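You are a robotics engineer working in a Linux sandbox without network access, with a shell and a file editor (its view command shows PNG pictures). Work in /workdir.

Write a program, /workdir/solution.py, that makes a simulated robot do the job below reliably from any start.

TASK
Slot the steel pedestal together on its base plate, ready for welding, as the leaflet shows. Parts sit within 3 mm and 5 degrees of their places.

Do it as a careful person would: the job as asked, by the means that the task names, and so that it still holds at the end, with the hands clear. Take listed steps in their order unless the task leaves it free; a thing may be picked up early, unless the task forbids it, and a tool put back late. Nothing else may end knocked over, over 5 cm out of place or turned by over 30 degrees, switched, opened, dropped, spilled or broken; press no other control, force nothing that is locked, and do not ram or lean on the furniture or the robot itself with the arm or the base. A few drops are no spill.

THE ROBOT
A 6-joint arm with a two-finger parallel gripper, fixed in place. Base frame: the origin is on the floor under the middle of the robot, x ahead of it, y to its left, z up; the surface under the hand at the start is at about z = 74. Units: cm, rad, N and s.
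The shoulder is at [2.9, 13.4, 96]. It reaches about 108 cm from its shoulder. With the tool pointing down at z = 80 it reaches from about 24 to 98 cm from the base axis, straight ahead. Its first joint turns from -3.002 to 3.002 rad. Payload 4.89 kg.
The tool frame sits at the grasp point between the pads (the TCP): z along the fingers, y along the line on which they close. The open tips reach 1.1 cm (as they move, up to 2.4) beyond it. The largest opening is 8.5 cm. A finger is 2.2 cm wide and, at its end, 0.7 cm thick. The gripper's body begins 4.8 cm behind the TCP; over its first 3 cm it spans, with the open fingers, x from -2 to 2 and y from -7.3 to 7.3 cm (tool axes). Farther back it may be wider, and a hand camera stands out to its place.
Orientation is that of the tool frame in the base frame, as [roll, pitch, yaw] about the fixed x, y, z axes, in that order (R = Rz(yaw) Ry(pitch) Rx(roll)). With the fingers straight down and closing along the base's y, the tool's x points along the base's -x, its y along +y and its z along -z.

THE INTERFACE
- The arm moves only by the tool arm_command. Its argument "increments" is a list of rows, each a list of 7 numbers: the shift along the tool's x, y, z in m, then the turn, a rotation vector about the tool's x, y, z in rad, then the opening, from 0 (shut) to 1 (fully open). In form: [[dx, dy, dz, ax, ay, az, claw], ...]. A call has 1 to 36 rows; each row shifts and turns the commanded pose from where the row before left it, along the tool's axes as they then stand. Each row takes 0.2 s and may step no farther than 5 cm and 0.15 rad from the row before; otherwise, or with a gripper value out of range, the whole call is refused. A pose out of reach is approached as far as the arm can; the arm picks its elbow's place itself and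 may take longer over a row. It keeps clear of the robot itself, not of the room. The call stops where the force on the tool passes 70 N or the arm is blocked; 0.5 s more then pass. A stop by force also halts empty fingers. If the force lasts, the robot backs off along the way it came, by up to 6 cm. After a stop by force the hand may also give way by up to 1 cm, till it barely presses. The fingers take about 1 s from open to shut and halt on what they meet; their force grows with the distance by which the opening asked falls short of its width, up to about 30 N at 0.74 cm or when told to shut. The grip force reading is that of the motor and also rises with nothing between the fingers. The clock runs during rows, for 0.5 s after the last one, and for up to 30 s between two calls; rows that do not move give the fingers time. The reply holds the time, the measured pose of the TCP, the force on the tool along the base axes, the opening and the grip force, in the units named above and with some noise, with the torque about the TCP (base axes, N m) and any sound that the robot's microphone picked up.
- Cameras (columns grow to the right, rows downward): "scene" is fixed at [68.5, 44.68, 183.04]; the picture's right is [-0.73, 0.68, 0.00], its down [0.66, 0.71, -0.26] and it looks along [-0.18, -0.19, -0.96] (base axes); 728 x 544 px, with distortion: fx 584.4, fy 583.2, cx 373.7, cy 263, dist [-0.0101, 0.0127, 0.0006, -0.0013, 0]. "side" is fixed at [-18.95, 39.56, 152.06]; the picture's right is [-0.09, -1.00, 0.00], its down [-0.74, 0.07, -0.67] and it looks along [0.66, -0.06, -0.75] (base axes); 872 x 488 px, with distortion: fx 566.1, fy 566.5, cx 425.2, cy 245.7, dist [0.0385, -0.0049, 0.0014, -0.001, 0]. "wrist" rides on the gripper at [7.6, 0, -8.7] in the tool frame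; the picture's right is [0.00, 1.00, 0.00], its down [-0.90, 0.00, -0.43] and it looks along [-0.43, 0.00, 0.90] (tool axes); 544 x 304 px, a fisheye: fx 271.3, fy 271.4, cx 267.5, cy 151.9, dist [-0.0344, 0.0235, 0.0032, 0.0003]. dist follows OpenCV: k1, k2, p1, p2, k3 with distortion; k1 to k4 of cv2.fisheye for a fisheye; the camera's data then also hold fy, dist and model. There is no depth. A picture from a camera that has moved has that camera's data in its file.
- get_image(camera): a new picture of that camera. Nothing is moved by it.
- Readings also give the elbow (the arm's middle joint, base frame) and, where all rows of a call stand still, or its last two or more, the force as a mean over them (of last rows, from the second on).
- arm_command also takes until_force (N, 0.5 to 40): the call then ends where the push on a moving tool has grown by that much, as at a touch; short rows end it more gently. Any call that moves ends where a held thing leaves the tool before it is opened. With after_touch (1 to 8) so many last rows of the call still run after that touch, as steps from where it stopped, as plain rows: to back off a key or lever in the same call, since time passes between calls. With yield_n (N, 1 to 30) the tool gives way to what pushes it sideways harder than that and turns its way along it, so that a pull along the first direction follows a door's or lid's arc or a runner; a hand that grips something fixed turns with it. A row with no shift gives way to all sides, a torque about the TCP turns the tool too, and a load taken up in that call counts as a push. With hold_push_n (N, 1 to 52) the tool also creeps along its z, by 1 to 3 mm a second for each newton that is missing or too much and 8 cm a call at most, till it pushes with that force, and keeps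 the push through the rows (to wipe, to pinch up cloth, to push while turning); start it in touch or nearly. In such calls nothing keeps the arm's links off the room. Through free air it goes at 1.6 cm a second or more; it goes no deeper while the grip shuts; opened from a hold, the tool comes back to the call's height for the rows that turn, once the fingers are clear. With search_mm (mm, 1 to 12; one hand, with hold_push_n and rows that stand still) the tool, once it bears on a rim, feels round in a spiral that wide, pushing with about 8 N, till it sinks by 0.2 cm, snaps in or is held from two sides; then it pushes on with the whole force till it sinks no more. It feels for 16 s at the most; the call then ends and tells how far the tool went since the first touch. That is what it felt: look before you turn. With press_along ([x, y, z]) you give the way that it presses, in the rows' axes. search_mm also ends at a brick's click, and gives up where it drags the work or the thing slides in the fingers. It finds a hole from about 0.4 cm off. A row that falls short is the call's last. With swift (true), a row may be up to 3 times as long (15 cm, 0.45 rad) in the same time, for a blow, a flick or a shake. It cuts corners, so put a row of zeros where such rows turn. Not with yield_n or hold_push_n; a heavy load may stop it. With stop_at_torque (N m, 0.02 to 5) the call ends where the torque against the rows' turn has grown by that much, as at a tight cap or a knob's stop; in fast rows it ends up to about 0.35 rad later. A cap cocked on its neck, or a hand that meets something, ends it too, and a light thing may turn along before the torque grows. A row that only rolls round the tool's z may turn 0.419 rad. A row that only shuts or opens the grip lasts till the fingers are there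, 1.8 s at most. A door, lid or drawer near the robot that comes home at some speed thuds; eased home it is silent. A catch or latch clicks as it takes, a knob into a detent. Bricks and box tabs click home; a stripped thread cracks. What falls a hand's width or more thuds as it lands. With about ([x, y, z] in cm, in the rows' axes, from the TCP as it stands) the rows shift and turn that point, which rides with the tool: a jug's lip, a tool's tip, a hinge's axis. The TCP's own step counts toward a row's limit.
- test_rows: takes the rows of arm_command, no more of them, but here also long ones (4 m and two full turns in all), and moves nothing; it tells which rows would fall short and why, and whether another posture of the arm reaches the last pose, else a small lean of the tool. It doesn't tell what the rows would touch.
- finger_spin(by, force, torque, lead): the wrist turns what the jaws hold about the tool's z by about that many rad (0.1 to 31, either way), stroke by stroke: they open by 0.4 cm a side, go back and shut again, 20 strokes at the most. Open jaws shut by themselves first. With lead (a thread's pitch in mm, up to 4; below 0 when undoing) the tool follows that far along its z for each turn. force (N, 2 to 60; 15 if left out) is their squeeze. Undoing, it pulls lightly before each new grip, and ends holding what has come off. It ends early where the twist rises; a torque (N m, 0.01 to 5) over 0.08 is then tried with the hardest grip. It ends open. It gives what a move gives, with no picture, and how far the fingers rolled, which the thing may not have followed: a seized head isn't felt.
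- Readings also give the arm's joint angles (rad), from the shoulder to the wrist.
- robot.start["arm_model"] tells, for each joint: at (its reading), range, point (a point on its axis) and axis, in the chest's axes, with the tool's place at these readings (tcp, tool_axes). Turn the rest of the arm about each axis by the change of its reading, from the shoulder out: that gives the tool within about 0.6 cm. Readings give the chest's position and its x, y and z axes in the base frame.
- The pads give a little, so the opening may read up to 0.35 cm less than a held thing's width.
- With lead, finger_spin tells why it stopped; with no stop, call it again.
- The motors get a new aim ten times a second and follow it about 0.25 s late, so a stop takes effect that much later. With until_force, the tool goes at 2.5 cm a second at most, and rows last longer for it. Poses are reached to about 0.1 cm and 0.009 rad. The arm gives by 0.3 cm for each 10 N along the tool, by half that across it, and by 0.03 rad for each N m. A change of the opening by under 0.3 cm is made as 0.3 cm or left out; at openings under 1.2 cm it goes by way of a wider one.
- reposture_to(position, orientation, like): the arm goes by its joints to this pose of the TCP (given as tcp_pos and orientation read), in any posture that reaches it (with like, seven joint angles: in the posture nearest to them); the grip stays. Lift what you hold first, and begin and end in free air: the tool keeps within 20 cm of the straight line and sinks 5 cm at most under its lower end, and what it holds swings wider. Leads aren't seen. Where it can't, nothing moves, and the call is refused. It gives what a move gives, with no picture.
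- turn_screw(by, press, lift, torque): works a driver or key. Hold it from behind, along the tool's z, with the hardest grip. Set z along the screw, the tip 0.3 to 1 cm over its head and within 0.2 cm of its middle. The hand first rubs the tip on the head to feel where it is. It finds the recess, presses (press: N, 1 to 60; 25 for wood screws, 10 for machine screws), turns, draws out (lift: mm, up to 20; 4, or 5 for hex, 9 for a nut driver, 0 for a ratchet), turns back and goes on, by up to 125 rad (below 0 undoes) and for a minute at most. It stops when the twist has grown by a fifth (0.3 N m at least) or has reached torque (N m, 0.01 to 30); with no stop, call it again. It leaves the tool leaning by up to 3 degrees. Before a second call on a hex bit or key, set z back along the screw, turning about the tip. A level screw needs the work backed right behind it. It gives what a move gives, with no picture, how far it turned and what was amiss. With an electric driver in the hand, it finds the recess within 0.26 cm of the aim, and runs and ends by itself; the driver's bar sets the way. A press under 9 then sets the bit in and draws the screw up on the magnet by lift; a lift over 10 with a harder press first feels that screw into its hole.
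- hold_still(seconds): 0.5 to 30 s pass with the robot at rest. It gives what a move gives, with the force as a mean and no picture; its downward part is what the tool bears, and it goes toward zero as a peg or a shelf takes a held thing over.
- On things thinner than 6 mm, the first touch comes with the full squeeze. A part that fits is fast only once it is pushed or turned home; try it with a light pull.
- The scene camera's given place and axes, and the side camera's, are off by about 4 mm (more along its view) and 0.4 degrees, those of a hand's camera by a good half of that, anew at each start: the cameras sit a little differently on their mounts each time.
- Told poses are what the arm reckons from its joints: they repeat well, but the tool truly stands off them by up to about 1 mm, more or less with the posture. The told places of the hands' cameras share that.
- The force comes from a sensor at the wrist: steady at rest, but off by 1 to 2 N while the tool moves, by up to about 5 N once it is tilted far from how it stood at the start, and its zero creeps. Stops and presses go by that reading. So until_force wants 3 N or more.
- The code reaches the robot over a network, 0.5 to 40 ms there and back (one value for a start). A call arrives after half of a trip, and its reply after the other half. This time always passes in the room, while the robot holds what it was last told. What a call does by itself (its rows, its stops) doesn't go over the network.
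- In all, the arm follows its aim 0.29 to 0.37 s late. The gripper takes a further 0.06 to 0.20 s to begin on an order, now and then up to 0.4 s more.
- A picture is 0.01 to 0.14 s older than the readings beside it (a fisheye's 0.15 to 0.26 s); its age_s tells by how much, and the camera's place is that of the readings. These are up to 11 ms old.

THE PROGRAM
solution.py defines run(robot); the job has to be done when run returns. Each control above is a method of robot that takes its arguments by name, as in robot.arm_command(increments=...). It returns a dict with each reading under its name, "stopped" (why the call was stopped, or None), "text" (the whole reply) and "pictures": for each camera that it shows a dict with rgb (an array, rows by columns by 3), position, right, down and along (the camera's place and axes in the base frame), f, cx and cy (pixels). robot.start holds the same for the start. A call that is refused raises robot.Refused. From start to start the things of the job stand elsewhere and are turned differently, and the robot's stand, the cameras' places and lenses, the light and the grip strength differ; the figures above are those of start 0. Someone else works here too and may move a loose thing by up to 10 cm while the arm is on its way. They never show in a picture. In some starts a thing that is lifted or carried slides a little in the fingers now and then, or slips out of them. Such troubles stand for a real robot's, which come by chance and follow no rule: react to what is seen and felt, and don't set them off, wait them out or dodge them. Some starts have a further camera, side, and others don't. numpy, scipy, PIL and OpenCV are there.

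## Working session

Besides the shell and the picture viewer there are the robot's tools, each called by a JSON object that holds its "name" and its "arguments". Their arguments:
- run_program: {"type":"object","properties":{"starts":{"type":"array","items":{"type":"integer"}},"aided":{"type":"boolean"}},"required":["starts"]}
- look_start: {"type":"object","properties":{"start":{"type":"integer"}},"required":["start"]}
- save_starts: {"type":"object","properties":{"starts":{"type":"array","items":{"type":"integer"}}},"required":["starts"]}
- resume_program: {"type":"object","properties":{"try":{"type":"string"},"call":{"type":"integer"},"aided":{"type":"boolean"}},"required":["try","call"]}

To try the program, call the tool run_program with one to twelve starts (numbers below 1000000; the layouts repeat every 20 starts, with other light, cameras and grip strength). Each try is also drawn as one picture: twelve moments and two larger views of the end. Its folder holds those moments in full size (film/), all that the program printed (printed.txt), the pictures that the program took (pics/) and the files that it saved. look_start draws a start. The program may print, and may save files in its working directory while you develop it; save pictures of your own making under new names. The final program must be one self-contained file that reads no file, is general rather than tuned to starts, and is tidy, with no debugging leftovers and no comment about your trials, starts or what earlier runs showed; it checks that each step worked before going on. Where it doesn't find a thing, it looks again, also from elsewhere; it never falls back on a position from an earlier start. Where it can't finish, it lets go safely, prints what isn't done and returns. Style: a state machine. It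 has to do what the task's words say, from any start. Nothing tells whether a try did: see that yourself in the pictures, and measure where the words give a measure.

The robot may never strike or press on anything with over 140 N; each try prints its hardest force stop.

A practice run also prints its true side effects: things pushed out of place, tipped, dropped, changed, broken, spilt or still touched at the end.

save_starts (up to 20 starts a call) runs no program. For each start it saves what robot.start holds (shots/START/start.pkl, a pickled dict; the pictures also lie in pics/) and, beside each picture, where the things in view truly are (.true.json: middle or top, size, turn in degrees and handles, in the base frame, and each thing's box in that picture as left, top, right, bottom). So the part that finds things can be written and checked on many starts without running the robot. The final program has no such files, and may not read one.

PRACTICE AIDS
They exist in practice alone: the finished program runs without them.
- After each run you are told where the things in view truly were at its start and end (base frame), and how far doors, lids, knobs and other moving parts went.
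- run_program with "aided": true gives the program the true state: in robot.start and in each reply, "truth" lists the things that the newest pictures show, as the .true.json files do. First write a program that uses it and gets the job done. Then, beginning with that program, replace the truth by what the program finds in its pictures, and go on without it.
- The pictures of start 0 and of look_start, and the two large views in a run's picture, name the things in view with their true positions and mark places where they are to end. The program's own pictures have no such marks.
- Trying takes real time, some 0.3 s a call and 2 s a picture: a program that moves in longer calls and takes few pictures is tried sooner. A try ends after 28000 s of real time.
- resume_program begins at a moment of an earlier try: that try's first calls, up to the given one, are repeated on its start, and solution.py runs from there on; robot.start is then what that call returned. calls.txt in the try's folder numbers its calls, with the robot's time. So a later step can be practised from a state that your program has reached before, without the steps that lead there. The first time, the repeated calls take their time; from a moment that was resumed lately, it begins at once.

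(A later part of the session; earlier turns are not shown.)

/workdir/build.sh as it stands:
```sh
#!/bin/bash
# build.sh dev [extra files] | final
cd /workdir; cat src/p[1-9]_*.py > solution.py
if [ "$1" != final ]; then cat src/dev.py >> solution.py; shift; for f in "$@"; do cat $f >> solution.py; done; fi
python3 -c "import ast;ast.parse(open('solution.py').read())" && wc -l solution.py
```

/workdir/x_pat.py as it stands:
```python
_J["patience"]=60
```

{"name": "resume_program", "arguments": {"try": "033_start95", "call": 89, "aided": true}}

```text
start 95: the program ran to its end; ended at 523 s after 167 calls; force stops 0; side effects: none; picture: runs/037_start95/film.png
truly, at the start (base frame, cm): long web middle [20.5, 71.4, 77.7], turned -45.0 degrees; long web middle [17.0, 67.9, 77.7], turned -45.0 degrees; cross rib middle [57.6, 34.3, 76.9], turned -45.0 degrees; cross rib middle [54.1, 30.8, 76.9], turned -45.0 degrees; cross rib middle [50.6, 27.2, 76.9], turned -45.0 degrees; end plate middle [8.5, 66.5, 77.4], turned -45.0 degrees; end plate middle [15.6, 59.4, 77.4], turned -45.0 degrees; slotted top plate middle [48.4, 18.0, 76.6], turned -45.0 degrees; wide bush middle [53.5, 53.8, 75.2], turned -19.0 degrees; wide bush middle [79.5, 30.0, 75.2], turned 18.0 degrees; lifting lug middle [4.6, 61.2, 76.8], turned -45.0 degrees; lifting lug middle [10.3, 55.5, 76.8], turned -45.0 degrees; corner boss middle [49.0, 6.7, 75.2], turned -113.0 degrees; corner boss middle [69.3, 14.2, 75.2], turned 1.0 degrees; corner boss middle [35.5, 31.0, 75.2], turned -64.0 degrees; corner boss middle [74.4, 31.0, 75.2], turned -144.0 degrees
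truly, at the end (base frame, cm): long web middle [20.5, 71.4, 77.7], turned -45.0 degrees; long web middle [33.9, 45.2, 77.3], turned 135.0 degrees; cross rib middle [57.6, 34.3, 76.9], turned -45.0 degrees; cross rib middle [54.1, 30.8, 76.9], turned -45.0 degrees; cross rib middle [50.6, 27.2, 76.9], turned -45.0 degrees; end plate middle [8.2, 66.2, 77.4], turned -45.0 degrees; end plate middle [15.3, 59.1, 77.4], turned -45.0 degrees; slotted top plate middle [48.4, 18.0, 76.6], turned -45.0 degrees; wide bush middle [53.5, 53.8, 75.2], turned -19.0 degrees; wide bush middle [79.5, 30.0, 75.2], turned 18.0 degrees; lifting lug middle [4.6, 61.2, 76.8], turned -45.0 degrees; lifting lug middle [10.3, 55.5, 76.8], turned -45.0 degrees; corner boss middle [49.0, 6.7, 75.2], turned -113.0 degrees; corner boss middle [69.3, 14.2, 75.2], turned 1.0 degrees; corner boss middle [35.5, 31.0, 75.2], turned -64.0 degrees; corner boss middle [74.4, 31.0, 75.2], turned -144.0 degrees
END real 254 s; calls 246 pics 12 left ['long web', 'cross rib', 'cross rib', 'cross rib', 'end plate', 'end plate', 'top plate',
```

```bash
cd /workdir; grep -v "^   \[.* r [0-9]*: F" runs/037_start95/full.txt | grep -v "test_rows\|pic wrist tcp [^T]*$\|sightings\|fit_edges" | cut -c1-170 | head -36
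```

```text
     plan ('long web [-28.0, 2.0, 3.7] ypr [0.0, 0.0, 0.0]', ('', 'pick', '[-28.0, 2.0, 5.6] lean 0 twist -65', 'w', 0.4, 'tips', [0.0, 0.0, -3.2], 'to', 'long web [0.0, 
== insert long web call 79 t=186.2 w=0.4
     PROBE long web False off [0.58, 0.62, 4.14] touches 0 slide 4.14
   [84] t=194.3 4 at [0.64, 2.64, 6.7] F [0.0, 0.1, 0.5] M [-0.01, 0.0, -0.01] w 1.28 | None
== carry long web call 86 t=197.9 w=0.4
   [88] pic wrist tcp [0.09, 2.01, 9.19] TRUE-exp [-4.47, 0.05, -0.62] at [-4.38, 2.05, 6.68] yaw -45.0 tilt 0
== insert long web call 88 t=200.8 w=0.4
     PROBE long web False off [-0.24, -0.3, 1.48] touches 29 slide 1.48
   [177] pic wrist tcp [-0.04, -2.98, 20.0] TRUE-exp [-0.09, 4.47, -0.63] at [-0.14, 1.49, 17.48] yaw -135.0 tilt 0
== put_aside long web call 177 t=354.2 w=0.4
== carry long web call 178 t=354.2 w=0.4
== set_down long web call 179 t=358.2 w=0.4
== release long web call 180 t=366.3 w=0.4
   [181] t=367.8  at [-28.01, -1.49, 7.11] F [-0.1, -0.1, 0.5] M [0.0, 0.0, 0.01] w 1.28 | None
   [182] t=369.5  at [-28.02, -1.53, 11.06] F [-0.7, -0.3, -0.2] M [0.04, -0.09, -0.02] w 1.28 | None
== examine  call 182 t=369.5 w=1.28 lead 1.00 [-28.0, -1.5, 1.4]
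     find ('long web', [-28.0, -1.5, 1.4], 'long web [-32.39, -1.12, 1.6] ypr [-0.1, 0.0, 90.0]', 'TRUE-exp [-0.13, 0.05, -0.02] at [-32.52, -1.07, 1.58] yaw -45.0 tilt 9
     plan ('long web [-32.39, -1.12, 1.6] ypr [-0.1, 0.0, 90.0]', ('', 'pick', '[-38.0, -1.3, 3.5] lean 0 twist -57', 'w', 5, 'tips', [-5.6, -0.18, -2.5], 'to', 'long web
== approach long web call 190 t=380.2 w=8.53
   [192] pic wrist tcp [-37.99, -1.31, 7.97] TRUE-exp [-0.13, 0.05, -0.02] at [-32.52, -1.07, 1.58] yaw -45.0 tilt 90
== grasp long web call 192 t=412.5 w=6.05
   [198] t=422.4 5 at [-38.01, -1.33, 3.27] F [-0.2, -1.1, 4.4] M [0.05, -0.07, -0.02] w 6.05 | None
== carry long web call 201 t=426.7 w=5.0
== set_down long web call 202 t=434.4 w=5.0
== release long web call 203 t=439.5 w=5.0
   [204] t=441.2  at [37.15, -9.45, 5.14] F [-0.2, -0.1, 0.4] M [-0.01, -0.03, 0.02] w 5.96 | None
   [205] t=442.7  at [37.1, -9.47, 9.14] F [-0.5, 0.1, -0.5] M [-0.03, -0.09, -0.03] w 5.96 | None
== examine  call 205 t=442.7 w=5.96 lead 1.00 [31.5, -9.4, 2.9]
     find ('long web', [31.5, -9.4, 2.9], 'long web [31.59, -9.65, 3.1] ypr [179.9, -0.0, 90.0]', 'TRUE-exp [-0.04, 0.12, -0.02] at [31.55, -9.53, 3.08] yaw 135.0 tilt 90
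     plan ('long web [31.59, -9.65, 3.1] ypr [179.9, -0.0, 90.0]', ('scoop', 'pick', '[31.6, -7.8, 3.1] lean 90 twist -90', 'w', 0.4, 'tips', [0.0, 0.0, -3.2], 'to', 'lon
== approach long web call 213 t=451.0 w=8.53
   [215] pic wrist tcp [31.56, -3.04, 7.21] TRUE-exp [-0.04, 0.12, -0.02] at [31.55, -9.53, 3.08] yaw 135.0 tilt 90
== scoop long web call 215 t=469.6 w=1.85
   [216] t=471.4  at [31.59, -4.91, 5.66] F [2.0, 0.0, -0.9] M [-0.05, 0.3, -0.14] w 1.85 | None
   [217] t=472.4  at [31.59, -5.01, 5.69] F [1.4, 0.1, -1.3] M [-0.09, 0.27, -0.1] w 1.85 | None
   [218] t=474.6 5 at [31.57, -6.54, 4.33] F [1.5, -0.2, -1.2] M [-0.05, 0.28, -0.14] w 1.85 | None
```

```bash
cd /workdir; rm -rf src_v5b; cp -r src src_v5b; ./build.sh dev x_pat.py
```

```text
1765 solution.py
```

{"name": "run_program", "arguments": {"starts": [113,114,115,116,117,118,119,120,121,122,123,124], "aided": true}}

```text
start 113: the program ran to its end; ended at 1288 s after 746 calls; force stops 0; side effects: none; picture: runs/038_start113/film.png
truly, at the start (base frame, cm): long web middle [31.1, 60.8, 77.7], turned -45.0 degrees; long web middle [27.6, 57.3, 77.7], turned -45.0 degrees; cross rib middle [68.2, 23.7, 76.9], turned -45.0 degrees; cross rib middle [64.7, 20.2, 76.9], turned -45.0 degrees; cross rib middle [61.2, 16.6, 76.9], turned -45.0 degrees; end plate middle [19.1, 55.9, 77.4], turned -45.0 degrees; end plate middle [26.2, 48.8, 77.4], turned -45.0 degrees; slotted top plate middle [59.0, 7.4, 76.6], turned -45.0 degrees; wide bush middle [76.5, 3.4, 75.2], turned -115.0 degrees; wide bush middle [63.6, -5.8, 75.2], turned 50.0 degrees; lifting lug middle [15.2, 50.6, 76.8], turned -45.0 degrees; lifting lug middle [20.9, 44.9, 76.8], turned -45.0 degrees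; corner boss middle [58.6, 37.8, 75.2], turned 174.0 degrees; corner boss middle [82.7, 33.3, 75.2], turned -7.0 degrees; corner boss middle [70.9, 29.8, 75.2], turned 45.0 degrees; corner boss middle [89.1, 17.1, 75.2], turned -11.0 degrees
truly, at the end (base frame, cm): long web middle [44.6, 34.7, 77.3], turned -45.0 degrees; long web middle [47.4, 37.5, 77.3], turned -45.0 degrees; cross rib middle [42.1, 40.0, 77.5], turned 45.0 degrees; cross rib middle [46.0, 36.1, 77.5], turned 45.0 degrees; cross rib middle [49.8, 32.2, 77.5], turned -135.0 degrees; end plate middle [51.4, 30.6, 77.0], turned -135.0 degrees; end plate middle [40.4, 41.6, 77.0], turned -135.0 degrees; slotted top plate middle [46.0, 36.1, 80.2], turned -45.0 degrees; wide bush middle [44.0, 38.1, 80.8], turned -75.0 degrees; wide bush middle [47.9, 34.2, 80.8], turned 89.0 degrees; lifting lug middle [50.9, 31.1, 81.9], turned -135.0 degrees; lifting lug middle [41.0, 41.1, 81.9], turned -135.0 degrees; corner boss middle [56.9, 32.5, 75.3], turned 174.0 degrees; corner boss middle [35.0, 39.7, 75.3], turned 16.0 degrees; corner boss middle [49.6, 25.1, 75.3], turned 82.0 degrees; corner boss middle [42.3, 47.0, 75.3], turned 28.0 degrees
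END real 1173 s; calls 746 pics 125 left []

start 114: the program ran to its end; ended at 803 s after 470 calls; force stops 0; side effects: none; picture: runs/038_start114/film.png
truly, at the start (base frame, cm): long web middle [31.1, 75.0, 77.7], turned -45.0 degrees; long web middle [27.6, 71.4, 77.7], turned -45.0 degrees; cross rib middle [68.2, 37.8, 76.9], turned -45.0 degrees; cross rib middle [64.7, 34.3, 76.9], turned -45.0 degrees; cross rib middle [61.2, 30.8, 76.9], turned -45.0 degrees; end plate middle [19.1, 70.0, 77.4], turned -45.0 degrees; end plate middle [26.2, 62.9, 77.4], turned -45.0 degrees; slotted top plate middle [59.0, 21.6, 76.6], turned -45.0 degrees; wide bush middle [69.2, 8.6, 75.2], turned -105.0 degrees; wide bush middle [58.1, 39.9, 75.2], turned -17.0 degrees; lifting lug middle [15.2, 64.7, 76.8], turned -45.0 degrees; lifting lug middle [20.8, 59.0, 76.8], turned -45.0 degrees; corner boss middle [71.5, 14.3, 75.2], turned 1.0 degrees; corner boss middle [63.7, 52.6, 75.2], turned 108.0 degrees; corner boss middle [84.3, 40.7, 75.2], turned -59.0 degrees; corner boss middle [88.7, 22.7, 75.2], turned 88.0 degrees
truly, at the end (base frame, cm): long web middle [44.5, 48.8, 77.3], turned -45.0 degrees; long web middle [47.4, 51.6, 77.3], turned -45.0 degrees; cross rib middle [42.1, 54.1, 77.5], turned 45.0 degrees; cross rib middle [46.0, 50.2, 77.5], turned 45.0 degrees; cross rib middle [49.8, 46.3, 77.5], turned 45.0 degrees; end plate middle [51.5, 44.8, 77.0], turned -135.0 degrees; end plate middle [40.5, 55.7, 77.0], turned -135.0 degrees; slotted top plate middle [46.0, 50.2, 80.2], turned -45.0 degrees; wide bush middle [47.9, 48.3, 80.8], turned -66.0 degrees; wide bush middle [44.0, 52.2, 80.8], turned 2.0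 degrees; lifting lug middle [50.9, 45.3, 81.9], turned -135.0 degrees; lifting lug middle [41.1, 55.2, 81.9], turned -135.0 degrees; corner boss middle [35.0, 53.8, 75.3], turned 50.0 degrees; corner boss middle [42.3, 61.2, 75.3], turned 128.0 degrees; corner boss middle [56.9, 46.6, 75.3], turned -45.0 degrees; corner boss middle [49.5, 39.2, 75.3], turned 127.0 degrees
END real 778 s; calls 470 pics 98 left []

start 115: the program ran to its end; ended at 792 s after 436 calls; force stops 0; side effects: none; picture: runs/038_start115/film.png
truly, at the start (base frame, cm): long web middle [20.5, 71.4, 77.7], turned -45.0 degrees; long web middle [17.0, 67.9, 77.7], turned -45.0 degrees; cross rib middle [57.6, 34.3, 76.9], turned -45.0 degrees; cross rib middle [54.1, 30.8, 76.9], turned -45.0 degrees; cross rib middle [50.6, 27.2, 76.9], turned -45.0 degrees; end plate middle [8.5, 66.5, 77.4], turned -45.0 degrees; end plate middle [15.5, 59.4, 77.4], turned -45.0 degrees; slotted top plate middle [48.4, 18.0, 76.6], turned -45.0 degrees; wide bush middle [53.5, 53.8, 75.2], turned -19.0 degrees; wide bush middle [79.5, 30.0, 75.2], turned 18.0 degrees; lifting lug middle [4.6, 61.2, 76.8], turned -45.0 degrees; lifting lug middle [10.2, 55.5, 76.8], turned -45.0 degrees; corner boss middle [49.0, 6.8, 75.2], turned -113.0 degrees; corner boss middle [69.3, 14.2, 75.2], turned 1.0 degrees; corner boss middle [35.5, 31.0, 75.2], turned -64.0 degrees; corner boss middle [74.4, 31.0, 75.2], turned -144.0 degrees
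truly, at the end (base frame, cm): long web middle [33.9, 45.2, 77.3], turned -45.0 degrees; long web middle [36.8, 48.1, 77.3], turned -45.0 degrees; cross rib middle [31.5, 50.5, 77.5], turned 45.0 degrees; cross rib middle [35.4, 46.7, 77.5], turned 45.0 degrees; cross rib middle [39.3, 42.8, 77.5], turned 45.0 degrees; end plate middle [40.9, 41.2, 77.0], turned -135.0 degrees; end plate middle [29.9, 52.2, 77.0], turned -135.0 degrees; slotted top plate middle [35.4, 46.7, 80.2], turned -45.0 degrees; wide bush middle [37.4, 44.7, 80.8], turned -19.0 degrees; wide bush middle [33.4, 48.6, 80.8], turned 47.0 degrees; lifting lug middle [40.4, 41.7, 81.9], turned -135.0 degrees; lifting lug middle [30.5, 51.6, 81.9], turned -135.0 degrees; corner boss middle [31.8, 57.7, 75.3], turned -55.0 degrees; corner boss middle [39.0, 35.7, 75.3], turned 45.0 degrees; corner boss middle [24.4, 50.3, 75.3], turned -44.0 degrees; corner boss middle [46.3, 43.1, 75.3], turned -119.0 degrees
END real 812 s; calls 436 pics 94 left []

start 116: the program ran to its end; ended at 1266 s after 381 calls; force stops 0; side effects: none; picture: runs/038_start116/film.png
truly, at the start (base frame, cm): long web middle [24.0, 75.0, 77.7], turned -45.0 degrees; long web middle [20.5, 71.4, 77.7], turned -45.0 degrees; cross rib middle [61.2, 37.8, 76.9], turned -45.0 degrees; cross rib middle [57.6, 34.3, 76.9], turned -45.0 degrees; cross rib middle [54.1, 30.8, 76.9], turned -45.0 degrees; end plate middle [12.0, 70.0, 77.4], turned -45.0 degrees; end plate middle [19.1, 62.9, 77.4], turned -45.0 degrees; slotted top plate middle [52.0, 21.6, 76.6], turned -45.0 degrees; wide bush middle [48.7, 14.3, 75.2], turned -60.0 degrees; wide bush middle [79.8, 42.1, 75.2], turned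 115.0 degrees; lifting lug middle [8.1, 64.7, 76.8], turned -45.0 degrees; lifting lug middle [13.8, 59.0, 76.8], turned -45.0 degrees; corner boss middle [73.2, 16.4, 75.2], turned 136.0 degrees; corner boss middle [74.2, 34.2, 75.2], turned -65.0 degrees; corner boss middle [55.7, 48.6, 75.2], turned 152.0 degrees; corner boss middle [70.6, 19.9, 75.2], turned 24.0 degrees
truly, at the end (base frame, cm): long web middle [50.9, 20.4, 77.1], turned -45.0 degrees; long web middle [40.3, 51.7, 77.3], turned -45.0 degrees; cross rib middle [61.2, 37.8, 76.9], turned -45.0 degrees; cross rib middle [57.6, 34.3, 76.9], turned -45.0 degrees; cross rib middle [54.1, 30.8, 76.9], turned -45.0 degrees; end plate middle [12.0, 70.0, 77.4], turned -45.0 degrees; end plate middle [19.1, 62.9, 77.4], turned -45.0 degrees; slotted top plate middle [52.0, 21.6, 76.6], turned -45.0 degrees; wide bush middle [48.7, 14.3, 75.2], turned -60.0 degrees; wide bush middle [79.8, 42.1, 75.2], turned 115.0 degrees; lifting lug middle [8.1, 64.7, 76.8], turned -45.0 degrees; lifting lug middle [13.8, 59.0, 76.8], turned -45.0 degrees; corner boss middle [73.2, 16.4, 75.2], turned 136.0 degrees; corner boss middle [74.2, 34.2, 75.2], turned -65.0 degrees; corner boss middle [55.7, 48.6, 75.2], turned 152.0 degrees; corner boss middle [70.6, 19.9, 75.2], turned 24.0 degrees
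END real 1577 s; calls 381 pics 133 left ['long web', 'cross rib', 'cross rib', 'cross rib', 'end plate', 'end plate', 'top plate'

start 117: the program ran to its end; ended at 886 s after 510 calls; force stops 0; side effects: none; picture: runs/038_start117/film.png
truly, at the start (base frame, cm): long web middle [20.5, 64.4, 77.7], turned -45.0 degrees; long web middle [17.0, 60.8, 77.7], turned -45.0 degrees; cross rib middle [57.6, 27.2, 76.9], turned -45.0 degrees; cross rib middle [54.1, 23.7, 76.9], turned -45.0 degrees; cross rib middle [50.6, 20.2, 76.9], turned -45.0 degrees; end plate middle [8.5, 59.4, 77.4], turned -45.0 degrees; end plate middle [15.5, 52.3, 77.4], turned -45.0 degrees; slotted top plate middle [48.4, 11.0, 76.6], turned -45.0 degrees; wide bush middle [62.8, -0.4, 75.2], turned -19.0 degrees; wide bush middle [76.1, 16.4, 75.2], turned -52.0 degrees; lifting lug middle [4.6, 54.1, 76.8], turned -45.0 degrees; lifting lug middle [10.2, 48.4, 76.8], turned -45.0 degrees; corner boss middle [30.5, 26.5, 75.2], turned 13.0 degrees; corner boss middle [67.5, 7.4, 75.2], turned -12.0 degrees; corner boss middle [66.2, 28.8, 75.2], turned 62.0 degrees; corner boss middle [35.6, 21.1, 75.2], turned 36.0 degrees
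truly, at the end (base frame, cm): long web middle [33.9, 38.2, 77.3], turned -45.0 degrees; long web middle [36.8, 41.0, 77.3], turned -45.0 degrees; cross rib middle [39.2, 35.7, 77.5], turned 45.0 degrees; cross rib middle [35.3, 39.6, 77.5], turned 45.0 degrees; cross rib middle [31.4, 43.5, 77.5], turned 45.0 degrees; end plate middle [40.8, 34.2, 77.0], turned -135.0 degrees; end plate middle [29.8, 45.1, 77.0], turned -135.0 degrees; slotted top plate middle [35.4, 39.6, 80.2], turned -45.0 degrees; wide bush middle [37.3, 37.7, 80.8], turned 31.0 degrees; wide bush middle [33.4, 41.6, 80.8], turned -13.0 degrees; lifting lug middle [40.3, 34.6, 81.9], turned -135.0 degrees; lifting lug middle [30.4, 44.6, 81.9], turned -135.0 degrees; corner boss middle [46.3, 36.0, 75.3], turned 10.0 degrees; corner boss middle [38.9, 28.7, 75.3], turned 36.0 degrees; corner boss middle [31.7, 50.6, 75.3], turned 92.0 degrees; corner boss middle [24.4, 43.3, 75.3], turned 72.0 degrees
END real 894 s; calls 510 pics 93 left []

start 118: the program ran to its end; ended at 783 s after 438 calls; force stops 0; side effects: none; picture: runs/038_start118/film.png
truly, at the start (base frame, cm): long web middle [41.7, 71.4, 77.7], turned -45.0 degrees; long web middle [38.2, 67.9, 77.7], turned -45.0 degrees; cross rib middle [78.8, 34.3, 76.9], turned -45.0 degrees; cross rib middle [75.3, 30.8, 76.9], turned -45.0 degrees; cross rib middle [71.8, 27.2, 76.9], turned -45.0 degrees; end plate middle [29.7, 66.5, 77.4], turned -45.0 degrees; end plate middle [36.8, 59.4, 77.4], turned -45.0 degrees; slotted top plate middle [69.7, 18.0, 76.6], turned -45.0 degrees; wide bush middle [90.2, 13.3, 75.2], turned -174.0 degrees; wide bush middle [54.4, 22.4, 75.2], turned 136.0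 degrees; lifting lug middle [25.8, 61.2, 76.8], turned -45.0 degrees; lifting lug middle [31.5, 55.5, 76.8], turned -45.0 degrees; corner boss middle [95.9, 32.4, 75.2], turned -142.0 degrees; corner boss middle [65.2, 11.2, 75.2], turned 17.0 degrees; corner boss middle [81.7, 3.0, 75.2], turned 85.0 degrees; corner boss middle [61.0, 29.5, 75.2], turned -53.0 degrees
truly, at the end (base frame, cm): long web middle [55.2, 45.2, 77.3], turned -45.0 degrees; long web middle [58.0, 48.1, 77.3], turned -45.0 degrees; cross rib middle [52.7, 50.5, 77.5], turned 45.0 degrees; cross rib middle [56.6, 46.7, 77.5], turned 45.0 degrees; cross rib middle [60.5, 42.8, 77.5], turned 45.0 degrees; end plate middle [62.1, 41.2, 77.0], turned -135.0 degrees; end plate middle [51.1, 52.2, 77.0], turned -135.0 degrees; slotted top plate middle [56.6, 46.7, 80.2], turned -45.0 degrees; wide bush middle [58.6, 44.7, 80.8], turned -147.0 degrees; wide bush middle [54.7, 48.6, 80.8], turned 164.0 degrees; lifting lug middle [61.5, 41.7, 81.9], turned -135.0 degrees; lifting lug middle [51.7, 51.6, 81.9], turned -135.0 degrees; corner boss middle [60.2, 35.7, 75.3], turned -139.0 degrees; corner boss middle [45.6, 50.3, 75.3], turned 49.0 degrees; corner boss middle [67.6, 43.0, 75.3], turned 115.0 degrees; corner boss middle [52.9, 57.6, 75.3], turned 28.0 degrees
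END real 825 s; calls 438 pics 92 left []

start 119: the program ran to its end; ended at 834 s after 463 calls; force stops 0; side effects: none; picture: runs/038_start119/film.png
truly, at the start (base frame, cm): long web middle [27.6, 64.3, 77.7], turned -45.0 degrees; long web middle [24.0, 60.8, 77.7], turned -45.0 degrees; cross rib middle [64.7, 27.2, 76.9], turned -45.0 degrees; cross rib middle [61.2, 23.7, 76.9], turned -45.0 degrees; cross rib middle [57.6, 20.2, 76.9], turned -45.0 degrees; end plate middle [15.6, 59.4, 77.4], turned -45.0 degrees; end plate middle [22.6, 52.3, 77.4], turned -45.0 degrees; slotted top plate middle [55.5, 11.0, 76.6], turned -45.0 degrees; wide bush middle [51.4, 44.9, 75.2], turned 41.0 degrees; wide bush middle [77.2, 35.1, 75.2], turned -169.0 degrees; lifting lug middle [11.7, 54.1, 76.8], turned -45.0 degrees; lifting lug middle [17.3, 48.4, 76.8], turned -45.0 degrees; corner boss middle [49.7, 5.3, 75.2], turned 100.0 degrees; corner boss middle [81.3, 10.8, 75.2], turned -133.0 degrees; corner boss middle [58.2, 39.0, 75.2], turned 166.0 degrees; corner boss middle [79.6, 6.0, 75.2], turned 156.0 degrees
truly, at the end (base frame, cm): long web middle [41.0, 38.2, 77.3], turned -45.0 degrees; long web middle [43.9, 41.0, 77.3], turned -45.0 degrees; cross rib middle [38.6, 43.4, 77.5], turned 45.0 degrees; cross rib middle [42.4, 39.6, 77.5], turned 45.0 degrees; cross rib middle [46.3, 35.7, 77.5], turned 45.0 degrees; end plate middle [47.9, 34.1, 77.0], turned -135.0 degrees; end plate middle [36.9, 45.1, 77.0], turned -135.0 degrees; slotted top plate middle [42.5, 39.6, 80.2], turned -45.0 degrees; wide bush middle [44.5, 37.6, 80.8], turned 37.0 degrees; wide bush middle [40.6, 41.6, 80.8], turned -149.0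 degrees; lifting lug middle [47.4, 34.7, 81.9], turned -135.0 degrees; lifting lug middle [37.5, 44.5, 81.9], turned -135.0 degrees; corner boss middle [38.9, 50.6, 75.3], turned 162.0 degrees; corner boss middle [31.5, 43.2, 75.3], turned -92.0 degrees; corner boss middle [53.4, 35.9, 75.3], turned 166.0 degrees; corner boss middle [46.0, 28.7, 75.3], turned -157.0 degrees
END real 806 s; calls 463 pics 97 left []

start 120: the program ran to its end; ended at 1257 s after 699 calls; force stops 0; side effects: none; picture: runs/038_start120/film.png
truly, at the start (base frame, cm): long web middle [31.1, 60.8, 77.7], turned -45.0 degrees; long web middle [27.6, 57.3, 77.7], turned -45.0 degrees; cross rib middle [68.2, 23.7, 76.9], turned -45.0 degrees; cross rib middle [64.7, 20.2, 76.9], turned -45.0 degrees; cross rib middle [61.2, 16.6, 76.9], turned -45.0 degrees; end plate middle [19.1, 55.9, 77.4], turned -45.0 degrees; end plate middle [26.2, 48.8, 77.4], turned -45.0 degrees; slotted top plate middle [59.0, 7.4, 76.6], turned -45.0 degrees; wide bush middle [40.1, 27.2, 75.2], turned -39.0 degrees; wide bush middle [86.4, 7.1, 75.2], turned -88.0 degrees; lifting lug middle [15.2, 50.6, 76.8], turned -45.0 degrees; lifting lug middle [20.9, 44.9, 76.8], turned -45.0 degrees; corner boss middle [71.1, 5.9, 75.7], turned 56.0 degrees; corner boss middle [80.8, 6.1, 75.2], turned -143.0 degrees; corner boss middle [85.6, 30.2, 75.2], turned 44.0 degrees; corner boss middle [50.5, 5.0, 75.2], turned -39.0 degrees
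truly, at the end (base frame, cm): long web middle [47.4, 37.5, 77.3], turned -45.0 degrees; long web middle [44.5, 34.7, 77.3], turned 135.0 degrees; cross rib middle [42.1, 40.0, 77.5], turned 45.0 degrees; cross rib middle [46.0, 36.1, 77.5], turned 45.0 degrees; cross rib middle [49.9, 32.2, 77.5], turned 45.0 degrees; end plate middle [51.4, 30.6, 77.0], turned -135.0 degrees; end plate middle [40.5, 41.5, 77.0], turned -135.0 degrees; slotted top plate middle [46.0, 36.1, 80.2], turned -45.0 degrees; wide bush middle [47.9, 34.2, 80.8], turned -31.0 degrees; wide bush middle [44.0, 38.1, 80.8], turned -68.0 degrees; lifting lug middle [50.9, 31.1, 81.9], turned -135.0 degrees; lifting lug middle [41.0, 41.1, 81.9], turned -135.0 degrees; corner boss middle [42.4, 47.0, 75.3], turned 106.0 degrees; corner boss middle [35.0, 39.7, 75.3], turned -103.0 degrees; corner boss middle [57.0, 32.5, 75.3], turned 54.0 degrees; corner boss middle [49.6, 25.1, 75.3], turned 11.0 degrees
END real 1094 s; calls 699 pics 120 left []

start 121: the program ran to its end; ended at 746 s after 428 calls; force stops 0; side effects: none; picture: runs/038_start121/film.png
truly, at the start (base frame, cm): long web middle [31.1, 67.9, 77.7], turned -45.0 degrees; long web middle [27.6, 64.3, 77.7], turned -45.0 degrees; cross rib middle [68.2, 30.8, 76.9], turned -45.0 degrees; cross rib middle [64.7, 27.2, 76.9], turned -45.0 degrees; cross rib middle [61.2, 23.7, 76.9], turned -45.0 degrees; end plate middle [19.1, 62.9, 77.4], turned -45.0 degrees; end plate middle [26.2, 55.9, 77.4], turned -45.0 degrees; slotted top plate middle [59.0, 14.5, 76.6], turned -45.0 degrees; wide bush middle [86.4, 31.6, 75.2], turned -49.0 degrees; wide bush middle [84.5, 24.7, 75.2], turned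 63.0 degrees; lifting lug middle [15.2, 57.6, 76.8], turned -45.0 degrees; lifting lug middle [20.9, 52.0, 76.8], turned -45.0 degrees; corner boss middle [62.8, 37.1, 75.2], turned -129.0 degrees; corner boss middle [56.0, 6.9, 75.2], turned 64.0 degrees; corner boss middle [70.1, 46.6, 75.2], turned -121.0 degrees; corner boss middle [76.3, 5.5, 75.2], turned 17.0 degrees
truly, at the end (base frame, cm): long web middle [44.5, 41.8, 77.3], turned -45.0 degrees; long web middle [47.4, 44.6, 77.3], turned -45.0 degrees; cross rib middle [42.1, 47.1, 77.5], turned 45.0 degrees; cross rib middle [46.0, 43.2, 77.5], turned 45.0 degrees; cross rib middle [49.9, 39.3, 77.5], turned 45.0 degrees; end plate middle [51.4, 37.6, 77.0], turned -135.0 degrees; end plate middle [40.4, 48.6, 77.0], turned -135.0 degrees; slotted top plate middle [45.9, 43.2, 80.2], turned -45.0 degrees; wide bush middle [47.9, 41.3, 80.8], turned -33.0 degrees; wide bush middle [44.0, 45.2, 80.8], turned 86.0 degrees; lifting lug middle [50.9, 38.2, 81.9], turned -135.0 degrees; lifting lug middle [41.0, 48.1, 81.9], turned -135.0 degrees; corner boss middle [35.0, 46.7, 75.3], turned -107.0 degrees; corner boss middle [42.3, 54.1, 75.3], turned 114.0 degrees; corner boss middle [56.9, 39.6, 75.3], turned -120.0 degrees; corner boss middle [49.5, 32.2, 75.3], turned 71.0 degrees
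END real 799 s; calls 428 pics 90 left []

start 122: the program ran to its end; ended at 1629 s after 832 calls; force stops 0; side effects: none; picture: runs/038_start122/film.png
truly, at the start (base frame, cm): long web middle [31.1, 60.8, 77.7], turned -45.0 degrees; long web middle [27.6, 57.3, 77.7], turned -45.0 degrees; cross rib middle [68.2, 23.7, 76.9], turned -45.0 degrees; cross rib middle [64.7, 20.2, 76.9], turned -45.0 degrees; cross rib middle [61.2, 16.6, 76.9], turned -45.0 degrees; end plate middle [19.1, 55.9, 77.4], turned -45.0 degrees; end plate middle [26.2, 48.8, 77.4], turned -45.0 degrees; slotted top plate middle [59.0, 7.4, 76.6], turned -45.0 degrees; wide bush middle [52.0, 49.1, 75.2], turned 174.0 degrees; wide bush middle [82.2, 30.6, 75.2], turned -117.0 degrees; lifting lug middle [15.2, 50.6, 76.8], turned -45.0 degrees; lifting lug middle [20.9, 44.9, 76.8], turned -45.0 degrees; corner boss middle [39.4, 25.8, 75.2], turned -24.0 degrees; corner boss middle [84.3, 11.5, 75.2], turned 65.0 degrees; corner boss middle [53.7, 2.0, 75.2], turned -159.0 degrees; corner boss middle [69.5, 31.7, 75.2], turned -105.0 degrees
truly, at the end (base frame, cm): long web middle [47.4, 37.5, 77.3], turned -45.0 degrees; long web middle [44.5, 34.6, 77.3], turned 135.0 degrees; cross rib middle [42.1, 39.9, 77.5], turned 45.0 degrees; cross rib middle [46.0, 36.0, 77.5], turned 45.0 degrees; cross rib middle [49.8, 32.2, 77.5], turned 45.0 degrees; end plate middle [51.5, 30.6, 77.0], turned -135.0 degrees; end plate middle [40.5, 41.6, 77.0], turned -135.0 degrees; slotted top plate middle [46.0, 36.0, 80.2], turned -45.0 degrees; wide bush middle [48.0, 34.1, 80.8], turned 164.0 degrees; wide bush middle [44.0, 38.0, 80.8], turned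 -99.0 degrees; lifting lug middle [50.9, 31.1, 81.9], turned -135.0 degrees; lifting lug middle [41.0, 41.0, 81.9], turned 45.0 degrees; corner boss middle [35.0, 39.6, 75.3], turned -4.0 degrees; corner boss middle [56.9, 32.5, 75.3], turned 88.0 degrees; corner boss middle [49.6, 25.1, 75.3], turned -138.0 degrees; corner boss middle [42.4, 47.1, 75.3], turned -77.0 degrees
END real 1493 s; calls 832 pics 153 left []

start 123: the program ran to its end; ended at 1086 s after 593 calls; force stops 0; side effects: none; picture: runs/038_start123/film.png
truly, at the start (base frame, cm): long web middle [31.1, 67.9, 77.7], turned -45.0 degrees; long web middle [27.6, 64.4, 77.7], turned -45.0 degrees; cross rib middle [68.2, 30.8, 76.9], turned -45.0 degrees; cross rib middle [64.7, 27.2, 76.9], turned -45.0 degrees; cross rib middle [61.2, 23.7, 76.9], turned -45.0 degrees; end plate middle [19.1, 62.9, 77.4], turned -45.0 degrees; end plate middle [26.2, 55.9, 77.4], turned -45.0 degrees; slotted top plate middle [59.0, 14.5, 76.6], turned -45.0 degrees; wide bush middle [46.4, 26.5, 75.2], turned 55.0 degrees; wide bush middle [91.8, 19.4, 75.2], turned 125.0 degrees; lifting lug middle [15.2, 57.6, 76.8], turned -45.0 degrees; lifting lug middle [20.8, 52.0, 76.8], turned -45.0 degrees; corner boss middle [83.8, 30.2, 75.2], turned 40.0 degrees; corner boss middle [87.3, 27.5, 75.2], turned 75.0 degrees; corner boss middle [78.2, 42.6, 75.2], turned 54.0 degrees; corner boss middle [69.3, 3.0, 75.2], turned 110.0 degrees
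truly, at the end (base frame, cm): long web middle [44.6, 41.7, 77.3], turned -45.0 degrees; long web middle [47.4, 44.6, 77.3], turned -45.0 degrees; cross rib middle [42.1, 47.0, 77.5], turned 45.0 degrees; cross rib middle [46.0, 43.2, 77.5], turned 45.0 degrees; cross rib middle [49.9, 39.3, 77.5], turned 45.0 degrees; end plate middle [51.5, 37.7, 77.0], turned -135.0 degrees; end plate middle [40.5, 48.6, 77.0], turned -135.0 degrees; slotted top plate middle [46.0, 43.2, 80.2], turned -45.0 degrees; wide bush middle [44.1, 45.1, 80.8], turned 77.0 degrees; wide bush middle [47.9, 41.3, 80.8], turned 155.0 degrees; lifting lug middle [51.0, 38.2, 81.9], turned -135.0 degrees; lifting lug middle [41.0, 48.1, 81.9], turned -135.0 degrees; corner boss middle [35.0, 46.8, 75.3], turned 64.0 degrees; corner boss middle [42.4, 54.1, 75.3], turned 111.0 degrees; corner boss middle [56.9, 39.6, 75.3], turned 64.0 degrees; corner boss middle [49.6, 32.2, 75.3], turned 160.0 degrees
END real 1045 s; calls 593 pics 107 left []

start 124: the program ran to its end; ended at 797 s after 452 calls; force stops 0; side effects: none; picture: runs/038_start124/film.png
truly, at the start (base frame, cm): long web middle [31.1, 75.0, 77.7], turned -45.0 degrees; long web middle [27.6, 71.4, 77.7], turned -45.0 degrees; cross rib middle [68.2, 37.8, 76.9], turned -45.0 degrees; cross rib middle [64.7, 34.3, 76.9], turned -45.0 degrees; cross rib middle [61.2, 30.8, 76.9], turned -45.0 degrees; end plate middle [19.1, 70.0, 77.4], turned -45.0 degrees; end plate middle [26.2, 62.9, 77.4], turned -45.0 degrees; slotted top plate middle [59.0, 21.6, 76.6], turned -45.0 degrees; wide bush middle [56.1, 11.5, 75.2], turned 18.0 degrees; wide bush middle [41.7, 30.4, 75.2], turned -35.0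 degrees; lifting lug middle [15.2, 64.7, 76.8], turned -45.0 degrees; lifting lug middle [20.8, 59.0, 76.8], turned -45.0 degrees; corner boss middle [70.2, 6.8, 75.2], turned 51.0 degrees; corner boss middle [88.1, 39.3, 75.2], turned -145.0 degrees; corner boss middle [45.9, 26.5, 75.2], turned -1.0 degrees; corner boss middle [43.7, 37.4, 75.2], turned 92.0 degrees
truly, at the end (base frame, cm): long web middle [44.5, 48.8, 77.3], turned -45.0 degrees; long web middle [47.4, 51.7, 77.3], turned -45.0 degrees; cross rib middle [42.1, 54.1, 77.5], turned 45.0 degrees; cross rib middle [46.0, 50.2, 77.5], turned 45.0 degrees; cross rib middle [49.9, 46.4, 77.5], turned 45.0 degrees; end plate middle [51.5, 44.7, 77.0], turned -135.0 degrees; end plate middle [40.5, 55.7, 77.0], turned -135.0 degrees; slotted top plate middle [46.0, 50.2, 80.2], turned -45.0 degrees; wide bush middle [47.9, 48.3, 80.8], turned 56.0 degrees; wide bush middle [44.1, 52.2, 80.8], turned -12.0 degrees; lifting lug middle [50.9, 45.3, 81.9], turned -135.0 degrees; lifting lug middle [41.0, 55.2, 81.9], turned -135.0 degrees; corner boss middle [42.4, 61.2, 75.3], turned 112.0 degrees; corner boss middle [49.6, 39.2, 75.3], turned -123.0 degrees; corner boss middle [35.0, 53.8, 75.3], turned 28.0 degrees; corner boss middle [57.0, 46.6, 75.3], turned 94.0 degrees
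END real 827 s; calls 452 pics 93 left []
```

```bash
cd /workdir; python3 sm.py 038 | cut -c1-170 | grep -v "  plan\|test_rows" | head -70
```

```text
##### 038_start113 w1 w1(sl0.38) r1 r1 r1 p1 p1 p1 b1 b1 l1 l1 b1 b1 b7[0.05,-0.16] b29(sl0.32)[-0.0,-0.22]FAIL b1 | scans 7 exam 14 base [] maxF 12.6 left []
  121 trouble: stopped in row 10: the held thing left the tool; the commanded pose is now the me
  127   found cross rib [15.78, -1.18, 1.14] [-142.7, 11.5, 98.7] err [0.16, -0.07, 0.04] tilt 99
  144   found cross rib [31.53, -9.14, 3.1] [-179.9, -0.0, 90.0] err [0.1, -0.18, -0.02] tilt 90
  251 trouble: stopped in row 18: the held thing left the tool; the commanded pose is now the me
  257   found end plate [10.63, -11.7, 0.2] [87.9, -0.0, 90.0] err [0.14, -0.08, -0.02] tilt 90
  274   found end plate [24.28, -12.27, 3.1] [0.1, 0.0, 90.0] err [0.14, -0.15, -0.02] tilt 90
  550 == put_aside corner boss call 692 t=1201.8 w=1.96
  562   found corner boss [0.0, -13.98, 1.25] [0.3, -0.0, -0.0] err [0.16, -0.05, -0.07] tilt 0
##### 038_start114 w1 w1 r1 r1 r1 p1 p1 p1 b1 b1 l1 l1 b2 b2 b1 b2 | scans 6 exam 8 base [] maxF 12.3 left []
##### 038_start115 w1 w1 r1 r1 r1 p1 p1 p1 b1 b1 l1 l1 b1 b1 b1 b1 | scans 9 exam 6 base [] maxF 12.6 left []
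##### 038_start116 w1 | scans 6 exam 37 base [] maxF 2.9 left ['long web', 'cross rib', 'cross rib', 'cross rib', 'en
  103 trouble: stopped in row 8: the held thing left the tool; the commanded pose is now the mea
  122   found long web [-18.62, 0.69, 1.6] [14.6, 0.0, 90.0] err [0.08, -0.17, -0.03] tilt 90
  145   found long web [29.58, -12.54, 3.1] [-0.1, 0.0, 90.0] err [0.02, -0.22, -0.03] tilt 90
  148 trouble: the arm fell short of its aim
  159   found long web [29.56, -12.56, 3.1] [-0.1, 0.0, 90.0] err [0.04, -0.21, -0.03] tilt 90
  162 trouble: the arm fell short of its aim
  173   found long web [29.56, -12.56, 3.1] [-0.0, -0.0, 90.0] err [0.04, -0.2, -0.03] tilt 90
  176 trouble: the arm fell short of its aim
  187   found long web [29.56, -12.57, 3.1] [-0.1, 0.0, 90.0] err [0.04, -0.19, -0.03] tilt 90
  190 trouble: the arm fell short of its aim
  201   found long web [29.58, -12.57, 3.1] [-0.0, -0.0, 90.0] err [0.03, -0.2, -0.03] tilt 90
  204 trouble: the arm fell short of its aim
  215   found long web [29.57, -12.56, 3.1] [-0.0, -0.0, 90.0] err [0.03, -0.2, -0.03] tilt 90
  218 trouble: the arm fell short of its aim
  229   found long web [29.56, -12.54, 3.1] [0.0, 0.0, 90.0] err [0.04, -0.23, -0.03] tilt 90
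  232 trouble: the arm fell short of its aim
  243   found long web [29.57, -12.57, 3.1] [-0.1, 0.0, 90.0] err [0.03, -0.2, -0.03] tilt 90
  246 trouble: the arm fell short of its aim
  257   found long web [29.58, -12.56, 3.1] [-0.0, -0.0, 90.0] err [0.03, -0.2, -0.03] tilt 90
  260 trouble: the arm fell short of its aim
  271   found long web [29.58, -12.55, 3.1] [-0.0, 0.0, 90.0] err [0.02, -0.21, -0.03] tilt 90
  274 trouble: the arm fell short of its aim
  285   found long web [29.57, -12.57, 3.1] [0.1, 0.0, 90.0] err [0.03, -0.19, -0.03] tilt 90
  288 trouble: the arm fell short of its aim
  299   found long web [29.56, -12.56, 3.1] [0.0, -0.0, 90.0] err [0.04, -0.21, -0.03] tilt 90
  302 trouble: the arm fell short of its aim
  313   found long web [29.55, -12.56, 3.1] [0.0, 0.0, 90.0] err [0.05, -0.21, -0.03] tilt 90
  316 trouble: the arm fell short of its aim
  327   found long web [29.56, -12.56, 3.1] [0.0, -0.0, 90.0] err [0.04, -0.21, -0.03] tilt 90
##### 038_start117 w1 w1 r1 r1 r1 p1 p28[-0.12,0.05] p1 b1 b1 l1 l1 b1 b1 b2 b1 | scans 8 exam 6 base [] maxF 10.7 left []
##### 038_start118 w1 w1 r1 r1(sl0.38) r1(sl0.43) p1 p1 p1 b1 b1 l1 l1 b1 b1 b1 b1 | scans 4 exam 7 base [] maxF 10.0 left []
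##### 038_start119 w1 w2 r1 r1 r1 p1 p1 p1 b1 b1 l1 l1 b3[-0.06,-0.09] b1 b3[-0.1,-0.14] b1 | scans 6 exam 8 base [] maxF 3.3 left []
##### 038_start120 w0(sl3.77)FAIL w30(sl2.3)[0.13,-0.07]FAIL w1 w1(sl1.33) r1 r1 r1 p1(sl0.38) p1 p1 b1 b2 l1 l1 b1 b1 b1 b1 | scans 8 exam 12 base [] maxF 5.9 left []
  130 == put_aside long web call 191 t=345.9 w=0.4
  141   found long web [3.85, -17.1, 0.2] [0.1, -0.0, 90.0] err [0.12, 0.03, -0.02] tilt 90
  158   found long web [26.54, -12.67, 3.1] [0.1, 0.0, 90.0] err [0.13, 0.06, -0.02] tilt 90
  350 trouble: stopped in row 24: the held thing left the tool; the commanded pose is now the me
  356   found wide bush [-0.56, 9.64, 1.22] [41.4, 0.0, 90.0] err [0.22, 0.09, 0.06] tilt 90
  373   found wide bush [-0.72, 14.04, 1.22] [0.9, 0.0, 90.0] err [0.17, 0.01, 0.06] tilt 90
  390   found wide bush [24.5, -0.57, 2.62] [-44.7, -0.0, 90.0] err [0.19, -0.02, 0.06] tilt 90
  407   found wide bush [24.46, 4.51, 2.65] [-3.6, 0.0, 0.0] err [0.09, 0.13, -0.07] tilt 0
##### 038_start121 w1 w1 r1 r1 r1 p1 p1 p1 b1 b1 l1 l1 b1 b1 b1 b1 | scans 5 exam 6 base [] maxF 4.0 left []
##### 038_start122 w0(sl3.68)FAIL w29(sl1.0)[0.11,-0.39]FAIL w1 w1 r1 r6(sl0.49)[-0.08,0.03] r1 p5[0.15,-0.04] p1 p1 b1 b1 l1 l1 b1(sl1.0) b1 b1 b1 | scans 9 exam 21 base
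  135 == put_aside long web call 216 t=396.5 w=0.4
  147   found long web [-31.53, 1.73, 1.6] [-179.7, 0.0, 90.0] err [0.1, 0.09, -0.02] tilt 90
  162   found long web [-43.21, 1.62, 1.07] [-179.2, 6.5, 89.5] err [0.03, 0.07, 0.01] tilt 90
  171 trouble: stopped in row 11: the held thing left the tool; the commanded pose is now the me
  177   found long web [-27.83, -5.22, 2.89] [105.7, 0.0, 65.8] err [0.06, -0.04, -0.01] tilt 65
  186 trouble: stopped in row 7: the held thing left the tool; the commanded pose is now the mea
  197   found long web [-27.92, -4.25, 3.23] [77.9, 0.0, 58.9] err [0.09, 0.05, -0.05] tilt 58
  214   found long web [26.55, -12.53, 3.1] [0.5, -0.0, 90.0] err [0.12, -0.01, -0.02] tilt 90
  507   found lifting lug [-25.19, -14.93, 1.6] [-0.5, 0.0, 90.0] err [0.09, 0.06, -0.02] tilt 90
##### 038_start123 w0(sl3.76)FAIL w29(sl1.12)[-0.26,0.37]FAIL w1 w1 r1 r1 r1 p1 p1 p1 b1 b1 l1 l1 b1 b1 b1 b1 | scans 5 exam 10 base [] maxF 12.3 left []
  118 == put_aside long web call 191 t=360.8 w=0.41
  130   found long web [-32.55, -1.44, 4.6] [-0.1, -0.0, -0.0] err [-0.08, -0.06, -0.04] tilt 0
  352 trouble: stopped in row 7: the held thing left the tool; the commanded pose is now the mea
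  363   found lifting lug [-30.77, -9.88, 2.89] [-178.2, 88.9, 21.6] err [-0.08, -0.04, -0.03] tilt 90
##### 038_start124 w1 w1 r1 r1 r1 p1 p1 p1 b1 b1 l1 l1 b1 b1 b1 b1 | scans 8 exam 6 base ['([0.0, -0.0], 0.0)'] maxF 14.1 left []
```

```bash
cd /workdir; sed -n 123,163p runs/038_start116/full.txt | grep -v "pic wrist tcp [^T]*$" | cut -c1-330; sed -n 1,45p src/dev.py | grep -n "arm_command" -A12 | cut -c1-260
```

```text
     test_rows: row 5, 6 (row 5: the arm would meet the robot's body; short by 4.9 cm and 0.262 rad; another posture of the arm reaches the last pose)
     test_rows: row 5, 6 (row 5: the arm would meet the robot's body; short by 4.6 cm and 0.122 rad; another posture of the arm reaches the last pose)
     test_rows: row 5 (row 5: the arm would meet the robot's body; short by 3.8 cm and 0.192 rad; another posture of the arm reaches the last pose)
     test_rows: row 5, 6 (row 5: the arm would meet the robot's body; short by 3.3 cm and 0.087 rad; another posture of the arm reaches the last pose)
     test_rows: row 5 (row 5: the arm would meet the robot's body; short by 0.3 cm and 0.017 rad; another posture of the arm reaches the last pose)
     test_rows: row 5 (row 5: the arm would meet the robot's body; short by 0.3 cm and 0.0 rad; another posture of the arm reaches the last pose)
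     plan ('long web [-18.62, 0.69, 1.6] ypr [14.6, 0.0, 90.0]', ('', 'pick', '[-18.6, 0.5, 3.5] lean 0 twist 91', 'w', 5, 'tips', [0.0, -0.18, -2.5], 'to', 'long web [29.5, -12.6, 3.1] ypr [0.0, 0.0, 90.0]', '[29.5, -12.8, 5.0] lean 0 twist 54'))
== approach long web call 135 t=300.3 w=8.51
   [137] pic wrist tcp [-18.65, 0.5, 8.04] TRUE-exp [0.08, -0.17, -0.03] at [-18.54, 0.52, 1.57] yaw -30.0 tilt 90
     fit_edges ([0.008, 0.025, 0.0, -0.0, 0.0, -0.0], 0.96)
== grasp long web call 137 t=320.9 w=6.0
   [143] t=330.1 5 at [-18.62, 0.65, 3.25] F [0.2, 0.5, 2.8] M [-0.11, 0.05, -0.01] w 6.05 | None
== carry long web call 149 t=337.1 w=4.99
== set_down long web call 150 t=342.6 w=4.99
   [151] t=347.8 4 at [29.56, -12.77, 5.06] F [0.1, 0.2, -2.5] M [-0.05, -0.03, 0.04] w 4.99 | r 23: F
== release long web call 151 t=347.8 w=4.99
   [152] t=349.2  at [29.56, -12.77, 5.06] F [0.0, 0.2, -0.1] M [-0.05, -0.02, 0.04] w 5.96 | None
   [153] t=350.6  at [29.48, -12.84, 9.05] F [0.1, 0.1, -0.4] M [-0.01, 0.01, 0.02] w 5.96 | None
== examine  call 153 t=350.6 w=5.96 lead 1.00 [29.5, -12.6, 2.9]
     find ('long web', [29.5, -12.6, 2.9], 'long web [29.58, -12.54, 3.1] ypr [-0.1, 0.0, 90.0]', 'TRUE-exp [0.02, -0.22, -0.03] at [29.6, -12.76, 3.07] yaw -45.0 tilt 90')
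     plan ('long web [29.58, -12.54, 3.1] ypr [-0.1, 0.0, 90.0]', ('scoop', 'pick', '[29.6, -14.4, 3.1] lean 90 twist 90', 'w', 0.4, 'tips', [0.0, 0.0, -3.2], 'to', 'long web [0.0, -2.0, 3.3] ypr [0.0, 0.0, 0.0]', '[-0.0, -2.0, 5.2] lean 0 twist 89'))
== approach long web call 161 t=358.3 w=8.51
trouble: the arm fell short of its aim
== recover long web call 162 t=376.8 w=1.96
== examine  call 164 t=379.2 w=2.83 lead 1.00 [29.5, -19.2, 0.7]
     find ('long web', [29.5, -19.2, 0.7], None, 'TRUE-exp [0.05, 6.47, 5.07] at [29.6, -12.76, 3.07] yaw -45.0 tilt 90')
== examine  call 170 t=386.9 w=8.51 lead 1.00 [29.6, -12.5, 2.9]
     find ('long web', [29.6, -12.5, 2.9], 'long web [29.56, -12.56, 3.1] ypr [-0.1, 0.0, 90.0]', 'TRUE-exp [0.04, -0.21, -0.03] at [29.6, -12.76, 3.07] yaw -45.0 tilt 90')
     plan ('long web [29.56, -12.56, 3.1] ypr [-0.1, 0.0, 90.0]', ('scoop', 'pick', '[29.6, -14.4, 3.1] lean 90 twist 90', 'w', 0.4, 'tips', [0.0, 0.0, -3.2], 'to', 'long web [0.0, -2.0, 3.3] ypr [0.0, 0.0, 0.0]', '[-0.0, -2.0, 5.2] lean 0 twist 89'))
== approach long web call 178 t=423.7 w=8.51
trouble: the arm fell short of its aim
== recover long web call 179 t=443.6 w=1.96
41:            o = _J["inject"](s, v, kw) if k == "arm_command" and "inject" in _J else v(**kw)
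42-            s.n += 1; J = _J.get("job")
43-            if k == "test_rows":
44-                if o.get("would fall short"): print("     test_rows:", str(o["would fall short"])[:200])
45-            elif k == "get_image" and J:
```

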